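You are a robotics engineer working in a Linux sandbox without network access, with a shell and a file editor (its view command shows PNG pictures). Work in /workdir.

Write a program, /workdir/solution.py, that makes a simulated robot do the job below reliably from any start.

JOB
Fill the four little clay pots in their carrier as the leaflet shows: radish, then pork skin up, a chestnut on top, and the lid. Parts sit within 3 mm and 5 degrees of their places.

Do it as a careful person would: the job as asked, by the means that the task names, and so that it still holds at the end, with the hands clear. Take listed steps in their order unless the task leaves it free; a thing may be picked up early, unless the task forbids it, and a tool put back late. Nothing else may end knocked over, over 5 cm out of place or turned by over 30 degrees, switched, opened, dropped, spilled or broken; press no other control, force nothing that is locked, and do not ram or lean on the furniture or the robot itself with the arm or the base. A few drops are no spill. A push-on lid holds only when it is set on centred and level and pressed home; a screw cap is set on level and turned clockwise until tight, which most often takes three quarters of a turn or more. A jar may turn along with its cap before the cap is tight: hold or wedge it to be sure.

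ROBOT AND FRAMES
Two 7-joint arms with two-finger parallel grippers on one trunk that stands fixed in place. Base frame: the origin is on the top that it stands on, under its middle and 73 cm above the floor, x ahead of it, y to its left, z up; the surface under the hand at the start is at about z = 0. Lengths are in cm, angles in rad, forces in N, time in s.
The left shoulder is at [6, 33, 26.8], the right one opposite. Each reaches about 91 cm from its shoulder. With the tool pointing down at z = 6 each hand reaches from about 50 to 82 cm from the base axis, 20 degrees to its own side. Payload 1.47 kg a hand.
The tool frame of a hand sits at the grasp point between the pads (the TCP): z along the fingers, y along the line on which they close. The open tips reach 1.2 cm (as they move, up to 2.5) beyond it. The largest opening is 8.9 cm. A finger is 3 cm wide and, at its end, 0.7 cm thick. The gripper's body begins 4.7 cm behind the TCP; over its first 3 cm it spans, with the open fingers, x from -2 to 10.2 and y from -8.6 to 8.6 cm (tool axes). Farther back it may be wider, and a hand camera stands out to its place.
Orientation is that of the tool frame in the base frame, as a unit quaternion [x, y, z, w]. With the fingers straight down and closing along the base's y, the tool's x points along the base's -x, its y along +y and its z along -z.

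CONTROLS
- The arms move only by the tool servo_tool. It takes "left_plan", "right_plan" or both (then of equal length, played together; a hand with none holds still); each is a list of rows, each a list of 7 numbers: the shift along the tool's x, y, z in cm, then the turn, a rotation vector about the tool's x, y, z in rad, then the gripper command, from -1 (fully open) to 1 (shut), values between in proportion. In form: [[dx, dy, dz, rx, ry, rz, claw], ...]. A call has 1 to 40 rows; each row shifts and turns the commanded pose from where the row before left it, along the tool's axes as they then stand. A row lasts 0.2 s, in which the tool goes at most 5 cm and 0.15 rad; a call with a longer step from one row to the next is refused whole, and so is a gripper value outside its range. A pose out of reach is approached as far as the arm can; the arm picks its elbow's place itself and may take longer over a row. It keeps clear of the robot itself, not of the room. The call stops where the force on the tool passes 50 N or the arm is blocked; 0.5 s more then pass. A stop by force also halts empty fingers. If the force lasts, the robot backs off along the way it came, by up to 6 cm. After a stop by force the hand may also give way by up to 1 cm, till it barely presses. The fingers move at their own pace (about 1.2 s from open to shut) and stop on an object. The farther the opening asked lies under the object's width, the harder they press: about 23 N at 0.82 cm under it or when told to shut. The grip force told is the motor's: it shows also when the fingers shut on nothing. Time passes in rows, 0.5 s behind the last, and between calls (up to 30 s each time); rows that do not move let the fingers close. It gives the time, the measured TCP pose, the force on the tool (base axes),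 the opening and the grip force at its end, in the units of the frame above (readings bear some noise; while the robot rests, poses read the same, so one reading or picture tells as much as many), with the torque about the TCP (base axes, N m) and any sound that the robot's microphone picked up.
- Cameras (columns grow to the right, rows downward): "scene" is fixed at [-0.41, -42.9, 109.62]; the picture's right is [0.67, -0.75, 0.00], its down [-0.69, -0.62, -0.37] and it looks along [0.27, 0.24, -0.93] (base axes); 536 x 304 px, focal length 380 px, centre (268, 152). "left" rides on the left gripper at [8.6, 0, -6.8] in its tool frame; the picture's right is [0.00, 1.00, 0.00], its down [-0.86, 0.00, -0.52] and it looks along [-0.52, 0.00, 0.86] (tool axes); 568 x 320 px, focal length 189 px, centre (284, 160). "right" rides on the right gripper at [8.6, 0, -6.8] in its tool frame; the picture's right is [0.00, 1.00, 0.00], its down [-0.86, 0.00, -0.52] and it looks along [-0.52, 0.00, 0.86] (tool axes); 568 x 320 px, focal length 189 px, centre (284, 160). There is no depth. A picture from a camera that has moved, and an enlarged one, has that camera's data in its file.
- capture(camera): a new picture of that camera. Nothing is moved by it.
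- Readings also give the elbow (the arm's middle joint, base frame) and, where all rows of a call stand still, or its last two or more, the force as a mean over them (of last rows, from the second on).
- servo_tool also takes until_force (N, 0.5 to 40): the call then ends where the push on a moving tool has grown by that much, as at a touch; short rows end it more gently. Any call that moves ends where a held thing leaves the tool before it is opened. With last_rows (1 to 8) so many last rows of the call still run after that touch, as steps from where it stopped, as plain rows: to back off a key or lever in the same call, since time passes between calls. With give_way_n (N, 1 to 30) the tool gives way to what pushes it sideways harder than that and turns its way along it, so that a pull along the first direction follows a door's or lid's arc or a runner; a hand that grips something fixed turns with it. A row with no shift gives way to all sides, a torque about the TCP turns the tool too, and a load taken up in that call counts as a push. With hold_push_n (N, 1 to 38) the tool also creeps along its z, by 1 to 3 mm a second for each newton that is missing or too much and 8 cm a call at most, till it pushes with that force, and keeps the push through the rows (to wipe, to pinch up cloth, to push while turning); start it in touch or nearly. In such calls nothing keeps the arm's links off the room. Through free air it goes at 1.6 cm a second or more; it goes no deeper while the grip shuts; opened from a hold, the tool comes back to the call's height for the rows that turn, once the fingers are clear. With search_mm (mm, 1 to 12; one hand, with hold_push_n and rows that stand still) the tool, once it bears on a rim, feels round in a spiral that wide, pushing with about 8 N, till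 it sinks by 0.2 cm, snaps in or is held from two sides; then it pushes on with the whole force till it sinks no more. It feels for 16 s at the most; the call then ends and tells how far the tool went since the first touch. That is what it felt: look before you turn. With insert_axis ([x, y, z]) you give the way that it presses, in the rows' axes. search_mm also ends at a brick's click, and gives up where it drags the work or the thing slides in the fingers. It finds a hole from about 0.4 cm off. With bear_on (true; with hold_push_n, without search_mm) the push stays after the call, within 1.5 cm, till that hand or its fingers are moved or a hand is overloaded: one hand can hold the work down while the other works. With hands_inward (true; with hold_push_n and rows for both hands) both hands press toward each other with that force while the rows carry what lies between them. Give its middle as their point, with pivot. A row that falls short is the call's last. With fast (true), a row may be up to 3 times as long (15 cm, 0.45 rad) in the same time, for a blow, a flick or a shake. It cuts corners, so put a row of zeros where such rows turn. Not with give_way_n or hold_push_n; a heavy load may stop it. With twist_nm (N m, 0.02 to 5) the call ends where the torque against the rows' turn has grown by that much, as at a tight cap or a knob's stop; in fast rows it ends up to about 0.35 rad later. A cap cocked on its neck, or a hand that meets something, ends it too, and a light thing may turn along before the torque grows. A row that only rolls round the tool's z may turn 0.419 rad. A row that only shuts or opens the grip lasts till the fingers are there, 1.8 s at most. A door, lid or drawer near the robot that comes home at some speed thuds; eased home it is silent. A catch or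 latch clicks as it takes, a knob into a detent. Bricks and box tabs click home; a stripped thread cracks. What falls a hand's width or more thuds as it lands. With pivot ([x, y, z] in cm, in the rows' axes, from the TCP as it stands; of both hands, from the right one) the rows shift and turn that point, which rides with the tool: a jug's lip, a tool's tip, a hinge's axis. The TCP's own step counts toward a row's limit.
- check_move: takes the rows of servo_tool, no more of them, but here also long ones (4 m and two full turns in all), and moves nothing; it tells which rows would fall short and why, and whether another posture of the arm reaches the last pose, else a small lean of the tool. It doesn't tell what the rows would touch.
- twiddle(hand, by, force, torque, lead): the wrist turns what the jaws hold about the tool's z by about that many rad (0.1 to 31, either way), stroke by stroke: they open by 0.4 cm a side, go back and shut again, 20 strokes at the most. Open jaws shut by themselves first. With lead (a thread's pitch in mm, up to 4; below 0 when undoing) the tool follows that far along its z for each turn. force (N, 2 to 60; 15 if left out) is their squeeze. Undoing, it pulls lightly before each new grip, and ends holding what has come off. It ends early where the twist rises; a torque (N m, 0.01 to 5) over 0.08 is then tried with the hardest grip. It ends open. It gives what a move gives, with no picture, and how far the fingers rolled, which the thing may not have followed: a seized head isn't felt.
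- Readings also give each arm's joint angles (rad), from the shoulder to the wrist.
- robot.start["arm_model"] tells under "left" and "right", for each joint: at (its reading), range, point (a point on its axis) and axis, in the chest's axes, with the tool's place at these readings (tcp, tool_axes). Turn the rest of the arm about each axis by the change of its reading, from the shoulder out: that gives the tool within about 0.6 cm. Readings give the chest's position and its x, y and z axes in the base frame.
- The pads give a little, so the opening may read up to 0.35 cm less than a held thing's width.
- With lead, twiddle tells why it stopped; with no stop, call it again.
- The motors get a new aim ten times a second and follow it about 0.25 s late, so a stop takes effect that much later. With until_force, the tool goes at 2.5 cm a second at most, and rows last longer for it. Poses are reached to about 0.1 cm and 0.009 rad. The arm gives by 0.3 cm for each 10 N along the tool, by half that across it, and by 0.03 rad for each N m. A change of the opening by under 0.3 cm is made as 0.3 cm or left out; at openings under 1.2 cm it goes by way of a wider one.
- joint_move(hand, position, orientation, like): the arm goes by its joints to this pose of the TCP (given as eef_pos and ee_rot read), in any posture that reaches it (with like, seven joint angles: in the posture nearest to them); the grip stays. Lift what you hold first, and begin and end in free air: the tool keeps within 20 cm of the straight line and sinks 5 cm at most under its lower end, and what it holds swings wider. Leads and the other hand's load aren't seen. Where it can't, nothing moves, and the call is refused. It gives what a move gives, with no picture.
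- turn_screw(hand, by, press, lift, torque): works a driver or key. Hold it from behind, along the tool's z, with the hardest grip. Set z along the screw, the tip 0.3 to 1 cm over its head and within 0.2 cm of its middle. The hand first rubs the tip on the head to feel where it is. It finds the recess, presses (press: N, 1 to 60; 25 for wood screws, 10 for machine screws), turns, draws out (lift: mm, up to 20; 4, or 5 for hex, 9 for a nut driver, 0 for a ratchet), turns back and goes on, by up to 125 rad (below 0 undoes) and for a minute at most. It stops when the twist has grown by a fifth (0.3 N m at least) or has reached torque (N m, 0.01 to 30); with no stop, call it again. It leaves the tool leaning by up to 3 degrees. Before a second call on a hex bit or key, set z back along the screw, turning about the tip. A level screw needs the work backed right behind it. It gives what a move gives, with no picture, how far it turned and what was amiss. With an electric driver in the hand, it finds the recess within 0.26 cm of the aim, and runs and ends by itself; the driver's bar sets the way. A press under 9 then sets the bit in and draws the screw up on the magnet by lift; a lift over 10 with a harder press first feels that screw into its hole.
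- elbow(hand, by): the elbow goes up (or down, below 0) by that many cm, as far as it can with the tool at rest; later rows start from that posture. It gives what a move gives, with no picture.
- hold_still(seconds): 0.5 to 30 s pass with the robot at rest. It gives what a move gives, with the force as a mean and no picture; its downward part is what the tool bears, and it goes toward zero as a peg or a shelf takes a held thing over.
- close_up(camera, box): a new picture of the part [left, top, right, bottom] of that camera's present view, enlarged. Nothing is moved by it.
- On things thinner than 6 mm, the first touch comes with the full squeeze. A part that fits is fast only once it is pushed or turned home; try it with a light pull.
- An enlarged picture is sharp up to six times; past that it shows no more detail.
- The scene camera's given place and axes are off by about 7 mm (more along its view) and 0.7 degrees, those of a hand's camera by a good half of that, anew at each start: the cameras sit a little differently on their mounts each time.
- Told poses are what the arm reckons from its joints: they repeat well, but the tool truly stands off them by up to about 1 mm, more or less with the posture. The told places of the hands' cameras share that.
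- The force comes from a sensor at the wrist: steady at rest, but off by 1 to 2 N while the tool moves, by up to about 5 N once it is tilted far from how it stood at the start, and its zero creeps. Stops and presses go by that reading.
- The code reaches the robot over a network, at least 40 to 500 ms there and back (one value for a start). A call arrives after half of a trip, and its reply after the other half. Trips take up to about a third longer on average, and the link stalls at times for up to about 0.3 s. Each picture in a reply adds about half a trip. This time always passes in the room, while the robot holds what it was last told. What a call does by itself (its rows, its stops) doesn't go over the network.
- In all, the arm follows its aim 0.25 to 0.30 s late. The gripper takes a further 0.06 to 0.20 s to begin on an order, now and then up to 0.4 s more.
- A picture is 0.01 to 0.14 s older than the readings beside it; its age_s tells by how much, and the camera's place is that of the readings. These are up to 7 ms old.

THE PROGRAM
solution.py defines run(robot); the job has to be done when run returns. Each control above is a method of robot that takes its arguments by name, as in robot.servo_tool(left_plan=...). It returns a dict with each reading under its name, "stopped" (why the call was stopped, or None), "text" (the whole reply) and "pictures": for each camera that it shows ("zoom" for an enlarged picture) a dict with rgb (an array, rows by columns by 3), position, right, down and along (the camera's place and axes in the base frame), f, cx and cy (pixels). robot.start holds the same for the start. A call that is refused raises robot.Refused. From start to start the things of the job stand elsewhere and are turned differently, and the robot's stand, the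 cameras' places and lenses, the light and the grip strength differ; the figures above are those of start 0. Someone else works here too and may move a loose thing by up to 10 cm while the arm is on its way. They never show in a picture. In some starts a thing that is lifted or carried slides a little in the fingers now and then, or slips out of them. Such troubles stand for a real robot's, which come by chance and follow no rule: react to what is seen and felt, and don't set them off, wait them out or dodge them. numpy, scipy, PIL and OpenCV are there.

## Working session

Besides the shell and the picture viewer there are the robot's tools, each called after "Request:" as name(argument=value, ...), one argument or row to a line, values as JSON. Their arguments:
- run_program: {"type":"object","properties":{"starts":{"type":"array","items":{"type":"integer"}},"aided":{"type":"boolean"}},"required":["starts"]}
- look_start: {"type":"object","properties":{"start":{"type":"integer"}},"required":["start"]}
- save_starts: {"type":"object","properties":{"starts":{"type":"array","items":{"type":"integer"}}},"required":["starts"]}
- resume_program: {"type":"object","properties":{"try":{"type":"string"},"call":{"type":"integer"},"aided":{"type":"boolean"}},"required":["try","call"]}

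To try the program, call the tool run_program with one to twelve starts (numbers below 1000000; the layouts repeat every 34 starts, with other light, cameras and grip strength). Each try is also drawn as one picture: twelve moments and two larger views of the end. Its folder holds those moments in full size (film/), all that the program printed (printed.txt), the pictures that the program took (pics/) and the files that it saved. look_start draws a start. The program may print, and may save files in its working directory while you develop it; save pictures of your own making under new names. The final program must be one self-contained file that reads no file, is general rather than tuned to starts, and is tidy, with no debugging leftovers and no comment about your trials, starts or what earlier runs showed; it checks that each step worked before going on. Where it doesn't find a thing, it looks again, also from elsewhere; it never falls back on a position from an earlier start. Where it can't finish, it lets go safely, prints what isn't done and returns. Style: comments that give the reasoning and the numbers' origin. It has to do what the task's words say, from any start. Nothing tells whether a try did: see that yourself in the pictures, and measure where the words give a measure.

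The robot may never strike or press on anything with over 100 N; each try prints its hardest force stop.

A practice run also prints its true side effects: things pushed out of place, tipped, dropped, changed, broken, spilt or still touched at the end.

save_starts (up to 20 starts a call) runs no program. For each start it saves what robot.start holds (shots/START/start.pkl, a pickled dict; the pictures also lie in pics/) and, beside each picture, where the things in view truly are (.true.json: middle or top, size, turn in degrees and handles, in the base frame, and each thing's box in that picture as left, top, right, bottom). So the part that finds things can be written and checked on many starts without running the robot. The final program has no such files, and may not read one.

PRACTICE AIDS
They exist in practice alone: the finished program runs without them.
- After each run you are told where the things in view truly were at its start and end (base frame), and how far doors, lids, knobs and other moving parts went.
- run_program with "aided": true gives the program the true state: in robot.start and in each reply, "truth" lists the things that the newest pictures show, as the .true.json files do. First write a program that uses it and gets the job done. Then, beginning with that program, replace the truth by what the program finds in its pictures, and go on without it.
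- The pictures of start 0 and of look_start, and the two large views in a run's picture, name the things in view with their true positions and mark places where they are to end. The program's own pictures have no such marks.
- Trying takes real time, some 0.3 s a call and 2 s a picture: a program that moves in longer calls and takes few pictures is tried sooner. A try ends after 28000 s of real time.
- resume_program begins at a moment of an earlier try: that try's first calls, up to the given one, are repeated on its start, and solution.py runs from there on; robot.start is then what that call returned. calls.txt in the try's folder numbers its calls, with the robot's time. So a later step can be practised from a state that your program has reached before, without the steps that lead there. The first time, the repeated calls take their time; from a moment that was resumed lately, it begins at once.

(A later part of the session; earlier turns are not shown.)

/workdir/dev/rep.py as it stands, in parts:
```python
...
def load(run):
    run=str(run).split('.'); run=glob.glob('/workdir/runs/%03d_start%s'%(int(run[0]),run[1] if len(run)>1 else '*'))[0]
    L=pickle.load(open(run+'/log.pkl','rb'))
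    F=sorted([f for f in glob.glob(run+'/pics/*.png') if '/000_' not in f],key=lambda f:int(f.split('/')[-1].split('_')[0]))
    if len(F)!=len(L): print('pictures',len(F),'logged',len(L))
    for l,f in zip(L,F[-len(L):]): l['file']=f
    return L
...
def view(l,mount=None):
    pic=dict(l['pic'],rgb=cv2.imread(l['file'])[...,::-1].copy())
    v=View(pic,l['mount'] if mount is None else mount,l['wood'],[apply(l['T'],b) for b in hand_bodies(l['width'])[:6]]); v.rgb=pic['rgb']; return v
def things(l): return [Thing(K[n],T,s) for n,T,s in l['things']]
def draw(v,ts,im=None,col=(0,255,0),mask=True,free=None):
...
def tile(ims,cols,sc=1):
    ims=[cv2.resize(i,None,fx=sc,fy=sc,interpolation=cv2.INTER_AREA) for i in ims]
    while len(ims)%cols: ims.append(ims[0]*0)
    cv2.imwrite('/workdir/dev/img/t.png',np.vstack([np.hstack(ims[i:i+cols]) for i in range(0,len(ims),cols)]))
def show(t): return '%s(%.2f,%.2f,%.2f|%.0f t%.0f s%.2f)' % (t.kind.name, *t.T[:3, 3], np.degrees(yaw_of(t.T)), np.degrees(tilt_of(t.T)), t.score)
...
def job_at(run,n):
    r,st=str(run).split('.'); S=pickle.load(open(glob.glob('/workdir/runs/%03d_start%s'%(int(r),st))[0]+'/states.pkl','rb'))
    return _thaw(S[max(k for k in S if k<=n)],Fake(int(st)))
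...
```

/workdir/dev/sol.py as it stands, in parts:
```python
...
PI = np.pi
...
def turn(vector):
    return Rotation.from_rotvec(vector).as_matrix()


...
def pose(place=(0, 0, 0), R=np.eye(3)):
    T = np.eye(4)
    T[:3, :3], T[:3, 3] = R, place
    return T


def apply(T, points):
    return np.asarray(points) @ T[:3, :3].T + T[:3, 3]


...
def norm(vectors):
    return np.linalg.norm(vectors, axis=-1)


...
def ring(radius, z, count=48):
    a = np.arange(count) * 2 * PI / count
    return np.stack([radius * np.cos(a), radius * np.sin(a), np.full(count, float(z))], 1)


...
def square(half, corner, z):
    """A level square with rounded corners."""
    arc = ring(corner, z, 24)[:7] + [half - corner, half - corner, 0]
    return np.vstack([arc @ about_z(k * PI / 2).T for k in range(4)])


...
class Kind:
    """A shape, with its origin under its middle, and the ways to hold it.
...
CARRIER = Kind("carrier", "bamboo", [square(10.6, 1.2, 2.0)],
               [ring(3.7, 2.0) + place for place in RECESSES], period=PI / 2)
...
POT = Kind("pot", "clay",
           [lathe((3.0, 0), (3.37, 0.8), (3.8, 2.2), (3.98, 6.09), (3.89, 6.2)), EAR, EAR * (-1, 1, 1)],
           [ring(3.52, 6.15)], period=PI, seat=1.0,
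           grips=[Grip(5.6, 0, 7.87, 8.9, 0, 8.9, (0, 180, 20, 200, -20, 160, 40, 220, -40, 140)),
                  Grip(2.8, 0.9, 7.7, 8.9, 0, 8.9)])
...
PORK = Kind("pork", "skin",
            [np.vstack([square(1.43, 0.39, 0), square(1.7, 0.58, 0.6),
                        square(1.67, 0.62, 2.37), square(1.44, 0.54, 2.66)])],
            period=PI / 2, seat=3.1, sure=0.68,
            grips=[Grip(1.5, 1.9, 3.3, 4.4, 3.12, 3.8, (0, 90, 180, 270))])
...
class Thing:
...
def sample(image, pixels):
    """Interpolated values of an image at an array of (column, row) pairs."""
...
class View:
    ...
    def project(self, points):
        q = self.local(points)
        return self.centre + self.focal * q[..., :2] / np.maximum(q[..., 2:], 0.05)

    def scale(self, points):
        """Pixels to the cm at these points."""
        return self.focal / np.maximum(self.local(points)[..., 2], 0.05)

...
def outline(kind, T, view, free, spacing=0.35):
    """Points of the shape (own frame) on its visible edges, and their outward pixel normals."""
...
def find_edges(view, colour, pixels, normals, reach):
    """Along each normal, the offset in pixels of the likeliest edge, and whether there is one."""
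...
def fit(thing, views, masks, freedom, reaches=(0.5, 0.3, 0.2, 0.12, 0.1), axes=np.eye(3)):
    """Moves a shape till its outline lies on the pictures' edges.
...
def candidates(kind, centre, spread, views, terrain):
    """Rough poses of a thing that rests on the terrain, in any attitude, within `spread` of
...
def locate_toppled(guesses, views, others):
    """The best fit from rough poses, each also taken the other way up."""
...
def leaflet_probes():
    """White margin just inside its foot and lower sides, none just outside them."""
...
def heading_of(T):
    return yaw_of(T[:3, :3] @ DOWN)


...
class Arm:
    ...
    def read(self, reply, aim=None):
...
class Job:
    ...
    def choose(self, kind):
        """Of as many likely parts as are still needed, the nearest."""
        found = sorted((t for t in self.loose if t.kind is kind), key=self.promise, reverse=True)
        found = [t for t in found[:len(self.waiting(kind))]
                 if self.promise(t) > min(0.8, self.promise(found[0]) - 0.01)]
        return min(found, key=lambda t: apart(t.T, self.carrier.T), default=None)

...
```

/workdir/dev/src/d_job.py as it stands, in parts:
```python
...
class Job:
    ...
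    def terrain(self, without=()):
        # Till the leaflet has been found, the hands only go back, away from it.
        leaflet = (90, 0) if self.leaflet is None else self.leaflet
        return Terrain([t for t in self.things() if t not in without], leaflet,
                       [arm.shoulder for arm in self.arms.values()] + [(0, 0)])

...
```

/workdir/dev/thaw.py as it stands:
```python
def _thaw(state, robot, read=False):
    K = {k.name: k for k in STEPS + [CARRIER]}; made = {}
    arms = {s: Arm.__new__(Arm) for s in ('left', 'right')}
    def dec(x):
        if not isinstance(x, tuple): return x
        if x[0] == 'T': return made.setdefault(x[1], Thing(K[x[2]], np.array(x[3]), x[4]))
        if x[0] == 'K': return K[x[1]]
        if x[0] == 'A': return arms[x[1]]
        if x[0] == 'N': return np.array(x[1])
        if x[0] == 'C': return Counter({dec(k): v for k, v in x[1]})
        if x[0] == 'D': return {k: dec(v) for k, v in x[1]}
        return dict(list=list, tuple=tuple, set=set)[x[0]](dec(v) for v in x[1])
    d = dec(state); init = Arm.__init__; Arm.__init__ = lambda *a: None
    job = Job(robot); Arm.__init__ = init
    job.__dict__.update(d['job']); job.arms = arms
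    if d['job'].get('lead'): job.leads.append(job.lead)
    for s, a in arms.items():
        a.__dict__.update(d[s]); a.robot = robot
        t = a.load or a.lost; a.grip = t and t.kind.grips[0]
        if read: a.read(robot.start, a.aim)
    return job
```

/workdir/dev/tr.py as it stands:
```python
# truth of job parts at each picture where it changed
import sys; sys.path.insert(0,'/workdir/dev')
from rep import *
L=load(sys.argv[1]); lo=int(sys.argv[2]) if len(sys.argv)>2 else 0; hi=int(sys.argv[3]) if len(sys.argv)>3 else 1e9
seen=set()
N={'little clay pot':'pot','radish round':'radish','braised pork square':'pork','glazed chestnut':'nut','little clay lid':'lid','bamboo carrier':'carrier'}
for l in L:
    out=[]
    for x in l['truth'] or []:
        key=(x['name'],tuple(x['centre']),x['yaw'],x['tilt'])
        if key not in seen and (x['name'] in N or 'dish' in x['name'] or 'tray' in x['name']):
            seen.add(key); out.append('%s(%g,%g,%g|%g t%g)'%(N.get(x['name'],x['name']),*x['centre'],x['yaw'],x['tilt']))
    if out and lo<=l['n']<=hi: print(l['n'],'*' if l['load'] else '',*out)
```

```bash
cd /workdir/dev; cat src/*.py > sol.py; python3 - <<'E'
from rep import *
for run,n in (('35.30',550),('35.27',610)):
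    j=job_at(run,n); print(j.leaflet, j.arm.side, np.round(j.arm.T[:3,3],1), np.degrees(heading_of(j.arm.T)),np.round(j.arm.joints,1),j.arm.elbow)
    print([show(t) for t in j.loose if t.kind is PORK]); print(show(j.choose(PORK)), [show(t) for t in j.mishaps])
E
python3 rep.py 35.30 3 0.8 542 545 548 552 555 560; python3 - <<'E'
from PIL import Image
import glob
a=Image.open('/workdir/dev/img/t.png'); b=Image.open('/workdir/runs/035_start30/film/09_834s.png'); c=Image.open('/workdir/runs/035_start30/film/11_1090s.png'); print(b.size)
b=b.resize((680,int(680*b.size[1]/b.size[0]))); c=c.resize(b.size)
im=Image.new('RGB',(a.size[0],a.size[1]+b.size[1])); im.paste(a,(0,0)); im.paste(b,(0,a.size[1])); im.paste(c,(682,a.size[1])); im.save('/workdir/dev/img/t.png')
E
```

```text
(54.514999460243835, 3.398332015769334) right [ 58.8 -21.7  16.9] 90.16208130496295 [-2.  -0.5  2.1  1.9  0.5  1.   1.4] [ 16.7  -20.38  51.5 ]
['pork(31.50,49.90,0.00|-94 t0 s0.86)', 'pork(62.00,-27.10,0.00|-94 t0 s0.68)', 'pork(66.00,-28.60,0.00|-94 t0 s0.64)', 'pork(58.50,-21.10,0.00|-94 t0 s0.59)', 'pork(62.00,-22.10,0.00|-94 t0 s0.58)', 'pork(55.50,-25.10,0.00|-94 t0 s0.50)']
pork(58.50,-21.10,0.00|-94 t0 s0.59) ['radish(48.50,29.90,0.48|-93 t0 s0.76)', 'lid(20.50,20.90,0.00|-94 t0 s0.86)', 'pot(17.57,-11.74,3.66|-0 t0 s0.88)', 'radish(34.96,-13.42,8.87|-90 t0 s0.99)', 'radish(33.37,-9.98,1.60|-94 t0 s0.00)', 'radish(34.94,-13.47,7.26|-28 t1 s0.86)', 'radish(33.97,17.53,0.16|-0 t0 s0.86)', 'pork(48.97,-6.78,5.45|-60 t66 s0.75)']
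(47.916362088191384, 5.439216213825446) right [ 50.2 -23.7  11. ] 98.93431812277855 [ 0.8  0.1 -0.6  2.4  0.1  0.6  1.6] [ 12.6  -30.39  55.69]
['pork(60.50,-23.06,0.00|-91 t0 s0.90)', 'pork(26.00,50.44,0.00|-91 t0 s0.81)', 'pork(56.50,-25.06,0.00|-91 t0 s0.62)', 'pork(52.50,-17.06,0.00|-91 t0 s0.50)', 'pork(45.00,-12.06,0.48|-91 t0 s0.47)']
pork(60.50,-23.06,0.00|-91 t0 s0.90) ['lid(33.50,32.44,0.00|-91 t0 s0.89)', 'lid(30.50,16.44,0.00|-91 t0 s0.85)', 'lid(12.00,15.94,0.00|-91 t0 s0.73)', 'pot(32.54,-11.47,5.59|-2 t0 s0.77)', 'pot(30.69,-9.54,1.00|-91 t0 s0.00)', 'pot(32.33,-11.43,2.14|176 t21 s0.67)', 'pot(33.69,12.74,2.17|-165 t40 s0.67)', 'radish(33.21,-12.56,8.91|-90 t0 s0.99)', 'pork(44.82,-10.31,4.00|-30 t66 s0.86)', 'pork(56.50,-21.56,0.00|-91 t0 s0.61)']
(640, 400)
```

View /workdir/dev/img/t.png

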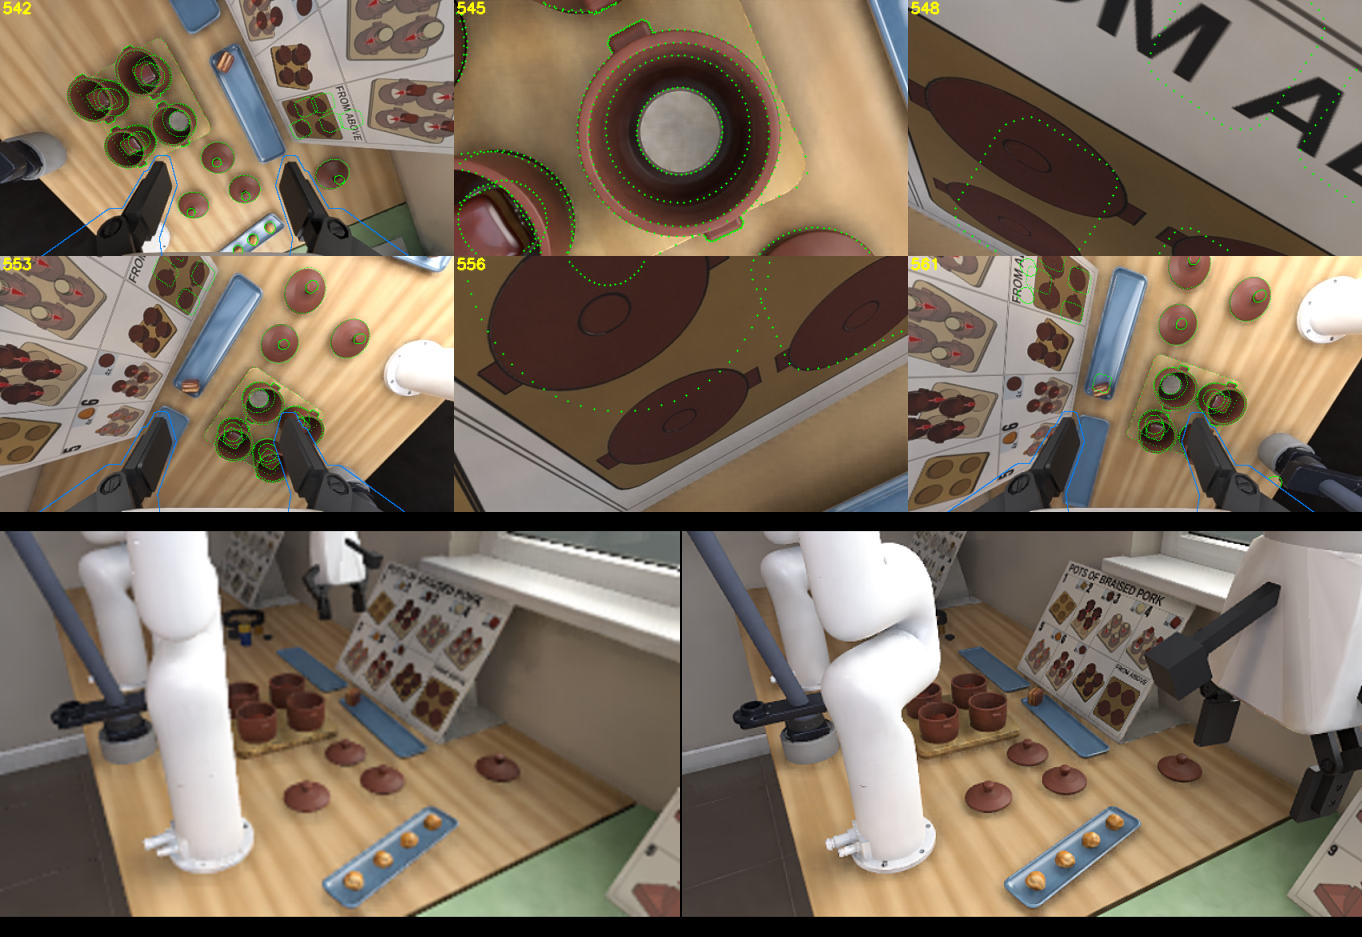

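```bash
cd /workdir/runs; for d in 02[6-9]_* 03[015]_*; do [ -f $d/log.txt ] && echo $d $(grep -m1 "^carrier \[" $d/log.txt) $(grep  "^leaflet" $d/log.txt | head -2); done; cd ../dev; python3 - <<'E'
from rep import *
ims=[]
for r in ('35.30','35.27','35.9','35.26'):
    L=load(r); l=L[0]; v=view(l); im=v.rgb[...,::-1].copy(); x,y=L[3]['leaflet']
    for pts,_,w in leaflet_probes():
        for u in v.project(pts+(x,y,0)): cv2.circle(im,(int(u[0]),int(u[1])),1,(0,255,0) if w>0 else (0,0,255),-1)
    ims.append(im); ims.append(cv2.cvtColor((v.colours['white']*255).astype('u1'),cv2.COLOR_GRAY2BGR))
tile(ims,2,1)
E
```

```text
026_start15
027_start15
028_start15
029_start15
030_start15 carrier [ 29.05 -21.15 -88.57 1.96] leaflet [ 52.15 -20.15 1.81]
030_start16 carrier [ 31.6 -20.45 -90. 1.88] leaflet [ 53.66 -12.15 1.5 ]
030_start17 carrier [ 30.65 -20.2 -85.99 1.78] leaflet [ 52.49 -20.47 1.87]
030_start18 carrier [ 30.45 -19.25 -88.57 2.01] leaflet [ 52.89 -19.18 1.67]
030_start19 carrier [ 31.15 -9.7 -84.56 1.82] leaflet [53.21 -9.64 1.34]
030_start20 carrier [ 30.45 -20.45 -91.43 1.92] leaflet [ 52.67 -20.16 1.41]
030_start21 carrier [ 29.25 -11.35 -95.44 1.71] leaflet [53.59 -7.83 1.3 ]
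030_start22 carrier [ 25.75 -9.45 -94.01 1.83] leaflet [ 49.04 -10.59 1.88]
030_start23 carrier [ 32.3 -10.65 -90. 1.9 ] leaflet [ 53.2 -10.07 1.57]
030_start24 carrier [ 30.9 -10.15 -95.44 1.88] leaflet [54.04 -9.54 1.29]
031_start24 carrier [ 30.9 -10.15 -95.44 1.86] leaflet [54.09 -9.02 1.28]
031_start25 carrier [ 32.05 -10.85 -88.57 1.86] leaflet [53.37 -9.31 1.32]
031_start26 carrier [ 23.9 -19.75 -87.14 1.99] leaflet [ 47.97 -20.94 1.34]
031_start27 carrier [ 25.55 -4.1 -91.43 2. ] leaflet [48.74 5.45 1.37]
031_start28 carrier [ 26.25 -15.05 -80.26 1.71] leaflet [ 47.95 -14.91 1.91]
031_start29 carrier [ 26.25 -20.45 -84.56 2.04] leaflet [ 47.74 -20.4 1.35]
031_start30 carrier [ 28.1 -4.1 -92.86 1.67] leaflet [54.52 3.41 1.16]
031_start31 carrier [ 29.95 -19.5 -88.57 2.1 ] leaflet [ 52.42 -31.55 1.78]
031_start32 carrier [ 29.5 -11.55 -88.57 2.12] leaflet [53.12 -9.91 1.46]
031_start33 carrier [ 30.65 -9.7 -84.56 1.82] leaflet [ 53.11 -10.34 1.42]
035_start26 carrier [ 23.9 -19.75 -87.14 1.95] leaflet [ 49.18 -19.45 1.32]
035_start27 carrier [ 25.55 -4.1 -90. 2.06] leaflet [47.92 5.44 1.4 ]
035_start30 carrier [ 28.1 -4.1 -92.86 1.68] leaflet [54.51 3.4 1.22]
035_start9 carrier [ 31.85 -11.55 -90. 1.91] leaflet [53.37 -9.5 1.26]
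```

View /workdir/dev/img/t.png

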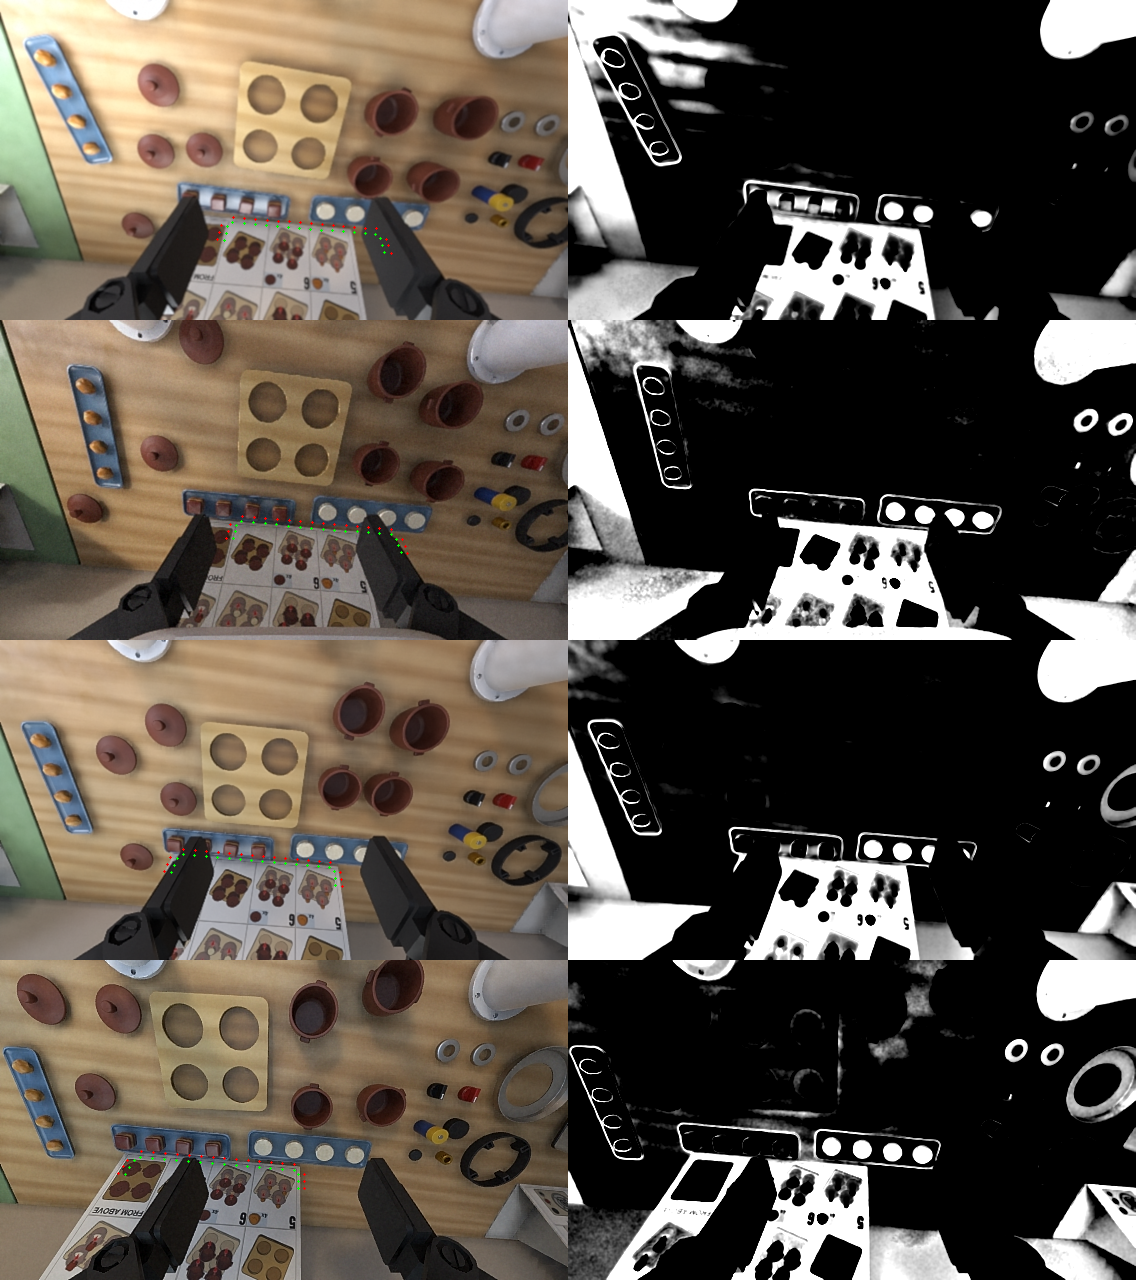

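```bash
cd /workdir/dev; python3 tr.py 35.27 320 480;  python3 - <<'E'
from rep import *
ims=[]
def at(L,n): return min(L,key=lambda l:abs(l['n']-n))
L=load('35.30'); ls=[l for l in L if 461<l['n']<486 and l['point'] is not None]
vs=[view(l) for l in ls]; t=Thing(PORK,pose((48.40,-5.85,2.23),np.eye(3)))
j=job_at('35.30',461); g=candidates(PORK,np.array([48,-5,2.]),3,vs,j.terrain())[:16]; t=locate_toppled(g,vs,[]); print(show(t))
for v in vs[-3:]:
    im=draw(v,[t]); c=v.project(t.middle).astype(int); r=int(3.2*v.scale(t.middle)); ims.append(cv2.resize(cv2.getRectSubPix(im,(2*r,2*r),(float(c[0]),float(c[1]))),(330,330)))
ims.append(cv2.resize(cv2.getRectSubPix(cv2.cvtColor((v.colours['skin']*255).astype('u1'),cv2.COLOR_GRAY2BGR),(2*r,2*r),(float(c[0]),float(c[1]))),(330,330)))
L=load('35.9'); txt=open('/workdir/runs/035_start9/log.txt').read()
ls=[l for l in L if l['point'] is not None and norm(l['point'][:2]-(22,10))<2][:6]; vs=[view(l) for l in ls]
g=candidates(PORK,np.array([22,10,2.]),3,vs,j.terrain([x for x in j.things()]))[:16]; t=locate_toppled(g,vs,[]); print(show(t))
for v in vs[-3:]:
    im=draw(v,[t]); c=v.project(t.middle).astype(int); r=int(3.2*v.scale(t.middle)); ims.append(cv2.resize(cv2.getRectSubPix(im,(2*r,2*r),(float(c[0]),float(c[1]))),(330,330)))
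ims.append(cv2.resize(cv2.getRectSubPix(cv2.cvtColor((v.colours['skin']*255).astype('u1'),cv2.COLOR_GRAY2BGR),(2*r,2*r),(float(c[0]),float(c[1]))),(330,330)))
L=load('35.27'); ls=[l for l in L if 326<l['n']<385 and l['point'] is not None]
for l in ls[:3]+ls[4:5]:
    v=view(l); ims.append(cv2.resize(v.rgb[:,124:444,::-1],(330,330)))
tile(ims,4,1)
E
```

```text
332  radish(35.9,-16.3,1.7|172 t146)
386  radish(42.9,21.1,1.3|-90 t0)
389 * radish(20.3,1,9.6|-138 t0)
396  radish(20.5,0.9,2.4|-140 t0)
410  radish(42.9,28.3,1.3|-90 t0)
413 * radish(30.8,0.9,9.7|-135 t0)
420  radish(30.8,0.8,2.4|-137 t0)
444  pork(44.3,-4.6,1.8|-85 t0)
447 * pork(20.4,0.9,10.2|-90 t0) pot(30.7,-9.6,4.1|-91 t0)
454  pork(20.4,0.9,4.4|-91 t0) radish(20.4,0.9,2.4|-140 t0)
471  pork(44.3,-11.2,1.8|-95 t0)
480  pork(43.9,-12.1,2.2|56 t90)
pork(48.40,-5.86,2.16|122 t87 s0.58)
pork(22.00,10.13,2.71|119 t179 s0.65)
```

View /workdir/dev/img/t.png

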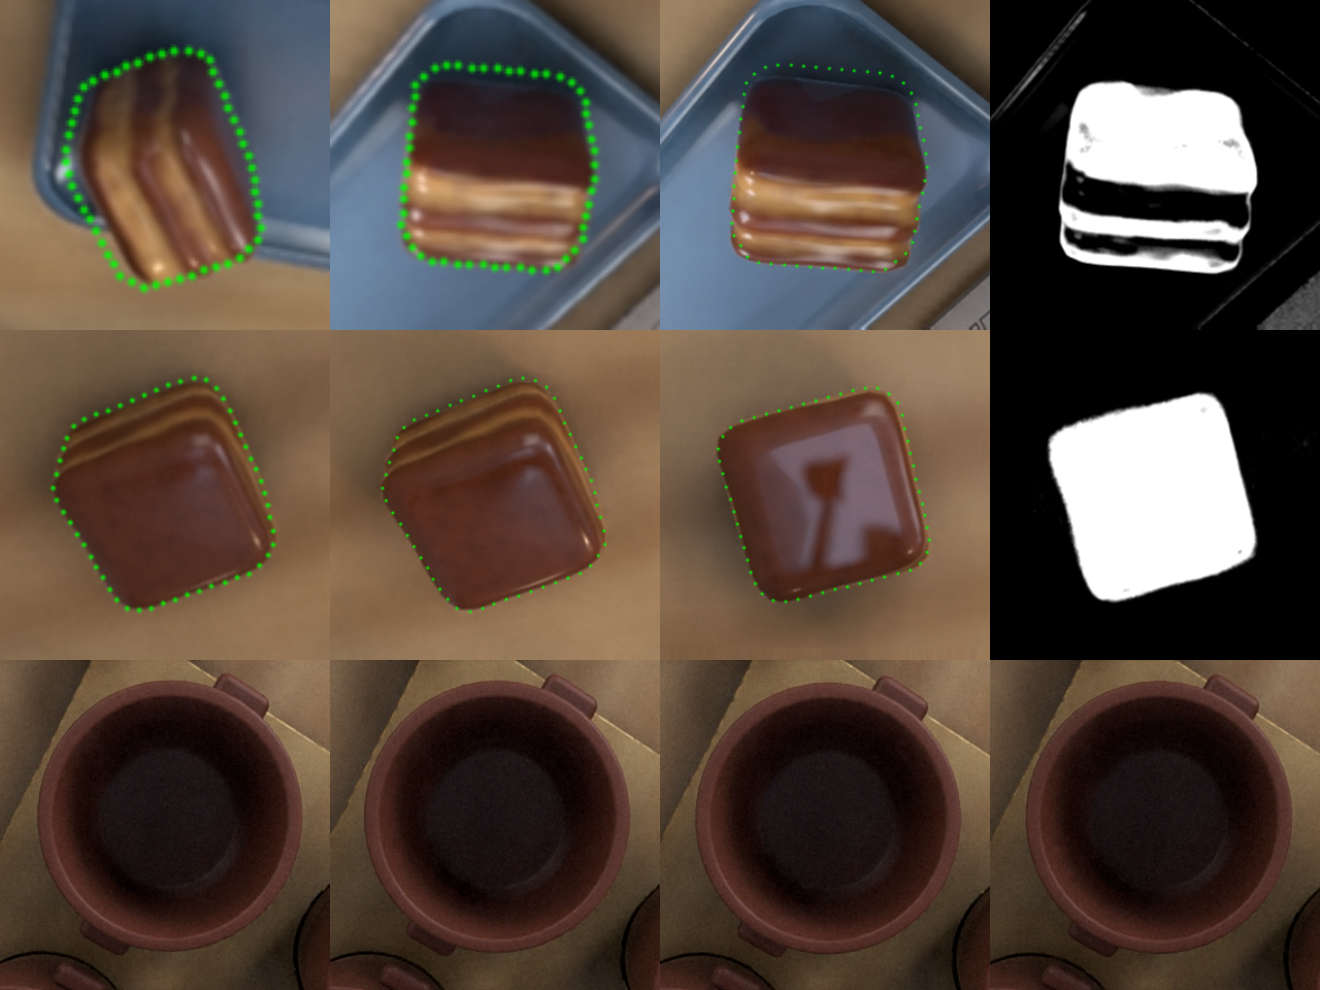

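```bash
cd /workdir/dev; cat > t8.py <<'E'
from rep import *
import collections
D=collections.defaultdict(list)
for f in sorted(glob.glob('/workdir/runs/03[01]_start*')):
    r=f.split('/')[-1]; run='%d.%s'%(int(r[:3]),r.split('start')[1]); L=load(run)
    for l in L:
        if l['point'] is None or l['load'] or abs(l['point'][2]-6.1)>0.25: continue
        ts=[t for t in things(l) if norm(t.T[:2,3]-l['point'][:2])<1 and t.kind is not CARRIER]
        if not ts or ts[0].kind is not POT: continue
        top=ts[-1]; v=view(l)
        k=top.kind; T=top.T
        z=0.6 if k is POT else k.height
        pts=apply(T,np.vstack([ring(r,z,12) for r in (0.3,0.6,0.9)]))
        tone=np.median(sample(v.tones,v.project(pts)),0)
        cols=[sample(v.colours[c],v.project(pts)).mean() for c in ('white','skin','gold')]
        rim=np.median(sample(v.tones,v.project(apply(ts[0].T,ring(3.72,6.2,24)))),0)
        D[k.name].append(np.r_[tone,tone[2]-rim[2],cols])
np.set_printoptions(precision=2,suppress=True,linewidth=200)
for k,v in D.items():
    v=np.array(v); print(k,len(v)); print(np.percentile(v,[0,2,10,50,90,98,100],axis=0))
E
python3 t8.py
```

```text
radish 160
[[ 0.06  0.33 -0.77 -0.34  0.    0.    0.  ]
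 [ 0.07  0.36 -0.53  0.12  0.13  0.    0.  ]
 [ 0.07  0.39 -0.35  0.21  0.46  0.    0.  ]
 [ 0.09  0.5  -0.08  0.4   0.89  0.05  0.  ]
 [ 0.12  0.57  0.12  0.54  1.    0.2   0.  ]
 [ 0.15  0.62  0.2   0.64  1.    0.33  0.  ]
 [ 0.29  0.64  0.29  0.68  1.    1.    0.  ]]
pork 71
[[ 0.26 -0.36 -1.13 -0.53  0.    0.57  0.  ]
 [ 0.28 -0.22 -0.99 -0.38  0.    0.58  0.  ]
 [ 0.33  0.11 -0.72 -0.14  0.    0.75  0.  ]
 [ 0.47  0.34 -0.43  0.12  0.    0.98  0.  ]
 [ 0.6   0.53 -0.13  0.4   0.01  1.    0.  ]
 [ 0.65  0.59  0.04  0.61  0.13  1.    0.  ]
 [ 0.69  0.61  0.14  0.69  0.16  1.    0.  ]]
chestnut 74
[[-0.17 -0.46 -0.16  0.48  0.    0.    0.82]
 [-0.14 -0.43 -0.15  0.48  0.    0.    0.84]
 [-0.11 -0.36 -0.08  0.52  0.    0.    0.89]
 [-0.08 -0.28  0.05  0.63  0.    0.    0.95]
 [-0.07 -0.21  0.21  0.72  0.    0.    0.98]
 [-0.06 -0.15  0.49  0.75  0.01  0.    0.98]
 [-0.06 -0.12  0.58  0.76  0.04  0.    0.99]]
pot 8
[[ 0.28  0.28 -1.14 -0.71  0.    0.98  0.  ]
 [ 0.28  0.28 -1.14 -0.69  0.    0.99  0.  ]
 [ 0.29  0.28 -1.12 -0.6   0.    0.99  0.  ]
 [ 0.32  0.35 -0.85 -0.38  0.    1.    0.  ]
 [ 0.35  0.41 -0.66 -0.28  0.    1.    0.  ]
 [ 0.36  0.46 -0.65 -0.27  0.    1.    0.  ]
 [ 0.36  0.47 -0.64 -0.27  0.    1.    0.  ]]
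```

```bash
cd /workdir/dev; cat > t9.py <<'E'
from rep import *
import sol
sets=[]
j=job_at('35.30',461); T0=j.terrain(j.things())
def add(run,lo,hi,c):
    L=load(run); ls=[l for l in L if lo<l['n']<hi and l['point'] is not None and not l['load'] and norm(l['point'][:2]-c)<2.5][:6]; vs=[view(l) for l in ls]
    t=locate_toppled(candidates(PORK,np.r_[c,2.],3,vs,T0)[:16],vs,[]); print(run,len(vs),show(t)); sets.append((t,vs))
add('35.30',461,486,(48,-6)); add('35.27',474,500,(44,-12)); add('35.9',500,2000,(22,10)); add('35.9',500,2000,(16,8)); add('35.9',454,482,(48,-7.3))
for s in (24,25,28,29,31,32):
    L=load('31.%d'%s); n=0
    for i,l in enumerate(L[:-2]):
        if l['point'] is None or l['load'] or l['width']<8 or L[i+1]['width']>8: continue
        ts=[t for t in things(L[i+1]) if t.kind is PORK and t.T[2,3]<1 and norm(t.middle-l['point'])<1.5 and t.score>0.7]
        if ts and n<2: sets.append((ts[0],[view(L[i-1]),view(l)])); n+=1
def make(p):
    a0,r0,z1,a1,r1,z2,a2,r2,z3,a3,r3=p
    return Kind('pork','skin',[np.vstack([square(a0,r0,0),square(a1,r1,z1),square(a2,r2,z2),square(a3,r3,z3)])],period=PI/2)
p=np.array([1.43,.39,.6,1.7,.58,2.37,1.67,.62,2.66,1.44,.54])
poses=[t.T for t,_ in sets]
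for it in range(6):
    k=make(p); marks=[]; sc=[]
    for i,(t,vs) in enumerate(sets):
        f=fit(Thing(k,poses[i]),vs,[v.free for v in vs],(1,1,1,.3,.3,.3) if i<5 else (1,1,.03,.004,.004,.3),(0.25,0.15,0.1)); poses[i]=f.T; sc.append(f.score)
        if i>=5: poses[i][2,3]=0.48
        for v in vs:
            pts,nor,_=outline(k,f.T,v,v.free); pix=v.project(apply(f.T,pts)); s=v.scale(f.middle)
            off,ok=find_edges(v,'skin',pix,nor,0.2*s); marks.append((i,v,(pix+off[:,None]*nor)[ok],nor[ok],s))
    print(np.round(p,2),np.round(sc,2))
    def res(x):
        k=make(x[:11]); out=[]
        for i,v,pix,nor,s in marks:
            d=x[11+6*i:17+6*i]*((1,1,1,1,1,1) if i<5 else (1,1,0,0,0,1))
            T=poses[i]@pose(d[:3],turn(d[3:])); P=v.project(apply(T,k.points))
            out.append(((P@nor.T).max(0)-(pix*nor).sum(1))/s)
        return np.concatenate(out+[0.3*(x[:11]-p),0.01*x[11:]])
    x=least_squares(res,np.r_[p,np.zeros(6*len(sets))],loss='soft_l1',f_scale=0.04,max_nfev=6).x; p=x[:11]
    for i in range(len(sets)):
        d=x[11+6*i:17+6*i]*((1,1,1,1,1,1) if i<5 else (1,1,0,0,0,1)); poses[i]=poses[i]@pose(d[:3],turn(d[3:]))
E
time python3 t9.py
```

```text
35.30 5 pork(48.40,-5.86,2.16|-58 t87 s0.58)
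35.27 6 pork(44.50,-10.99,2.26|151 t91 s0.57)
35.9 6 pork(22.00,10.13,2.71|119 t179 s0.65)
35.9 6 pork(16.33,8.15,2.66|-65 t178 s0.66)
35.9 6 pork(48.01,-7.47,3.63|106 t164 s0.67)
[1.43 0.39 0.6  1.7  0.58 2.37 1.67 0.62 2.66 1.44 0.54] [0.56 0.54 0.65 0.72 0.67 0.8  0.84 0.86 0.83 0.78 0.79 0.73 0.84 0.85
 0.83 0.82 0.79]
[1.3  0.28 0.51 1.64 0.5  2.36 1.66 0.57 2.51 1.47 0.54] [0.59 0.69 0.8  0.79 0.71 0.78 0.84 0.83 0.75 0.77 0.78 0.7  0.76 0.82
 0.79 0.76 0.71]
[1.24 0.26 0.49 1.64 0.5  2.34 1.66 0.55 2.53 1.34 0.45] [0.69 0.7  0.79 0.81 0.75 0.78 0.83 0.82 0.76 0.78 0.78 0.71 0.76 0.81
 0.78 0.76 0.7 ]
[1.2  0.31 0.48 1.64 0.49 2.35 1.66 0.55 2.56 1.26 0.38] [0.69 0.69 0.79 0.8  0.76 0.78 0.83 0.83 0.78 0.77 0.78 0.72 0.75 0.83
 0.79 0.79 0.71]
[1.22 0.19 0.5  1.64 0.49 2.35 1.65 0.56 2.55 1.27 0.31] [0.68 0.69 0.78 0.8  0.74 0.78 0.82 0.82 0.78 0.76 0.76 0.69 0.74 0.82
 0.79 0.76 0.71]
[1.21 0.21 0.47 1.63 0.5  2.34 1.66 0.57 2.56 1.27 0.34] [0.68 0.7  0.8  0.8  0.76 0.8  0.83 0.83 0.77 0.78 0.79 0.73 0.76 0.81
 0.79 0.78 0.72]
real	0m22.190s
user	0m24.443s
sys	0m0.898s
```

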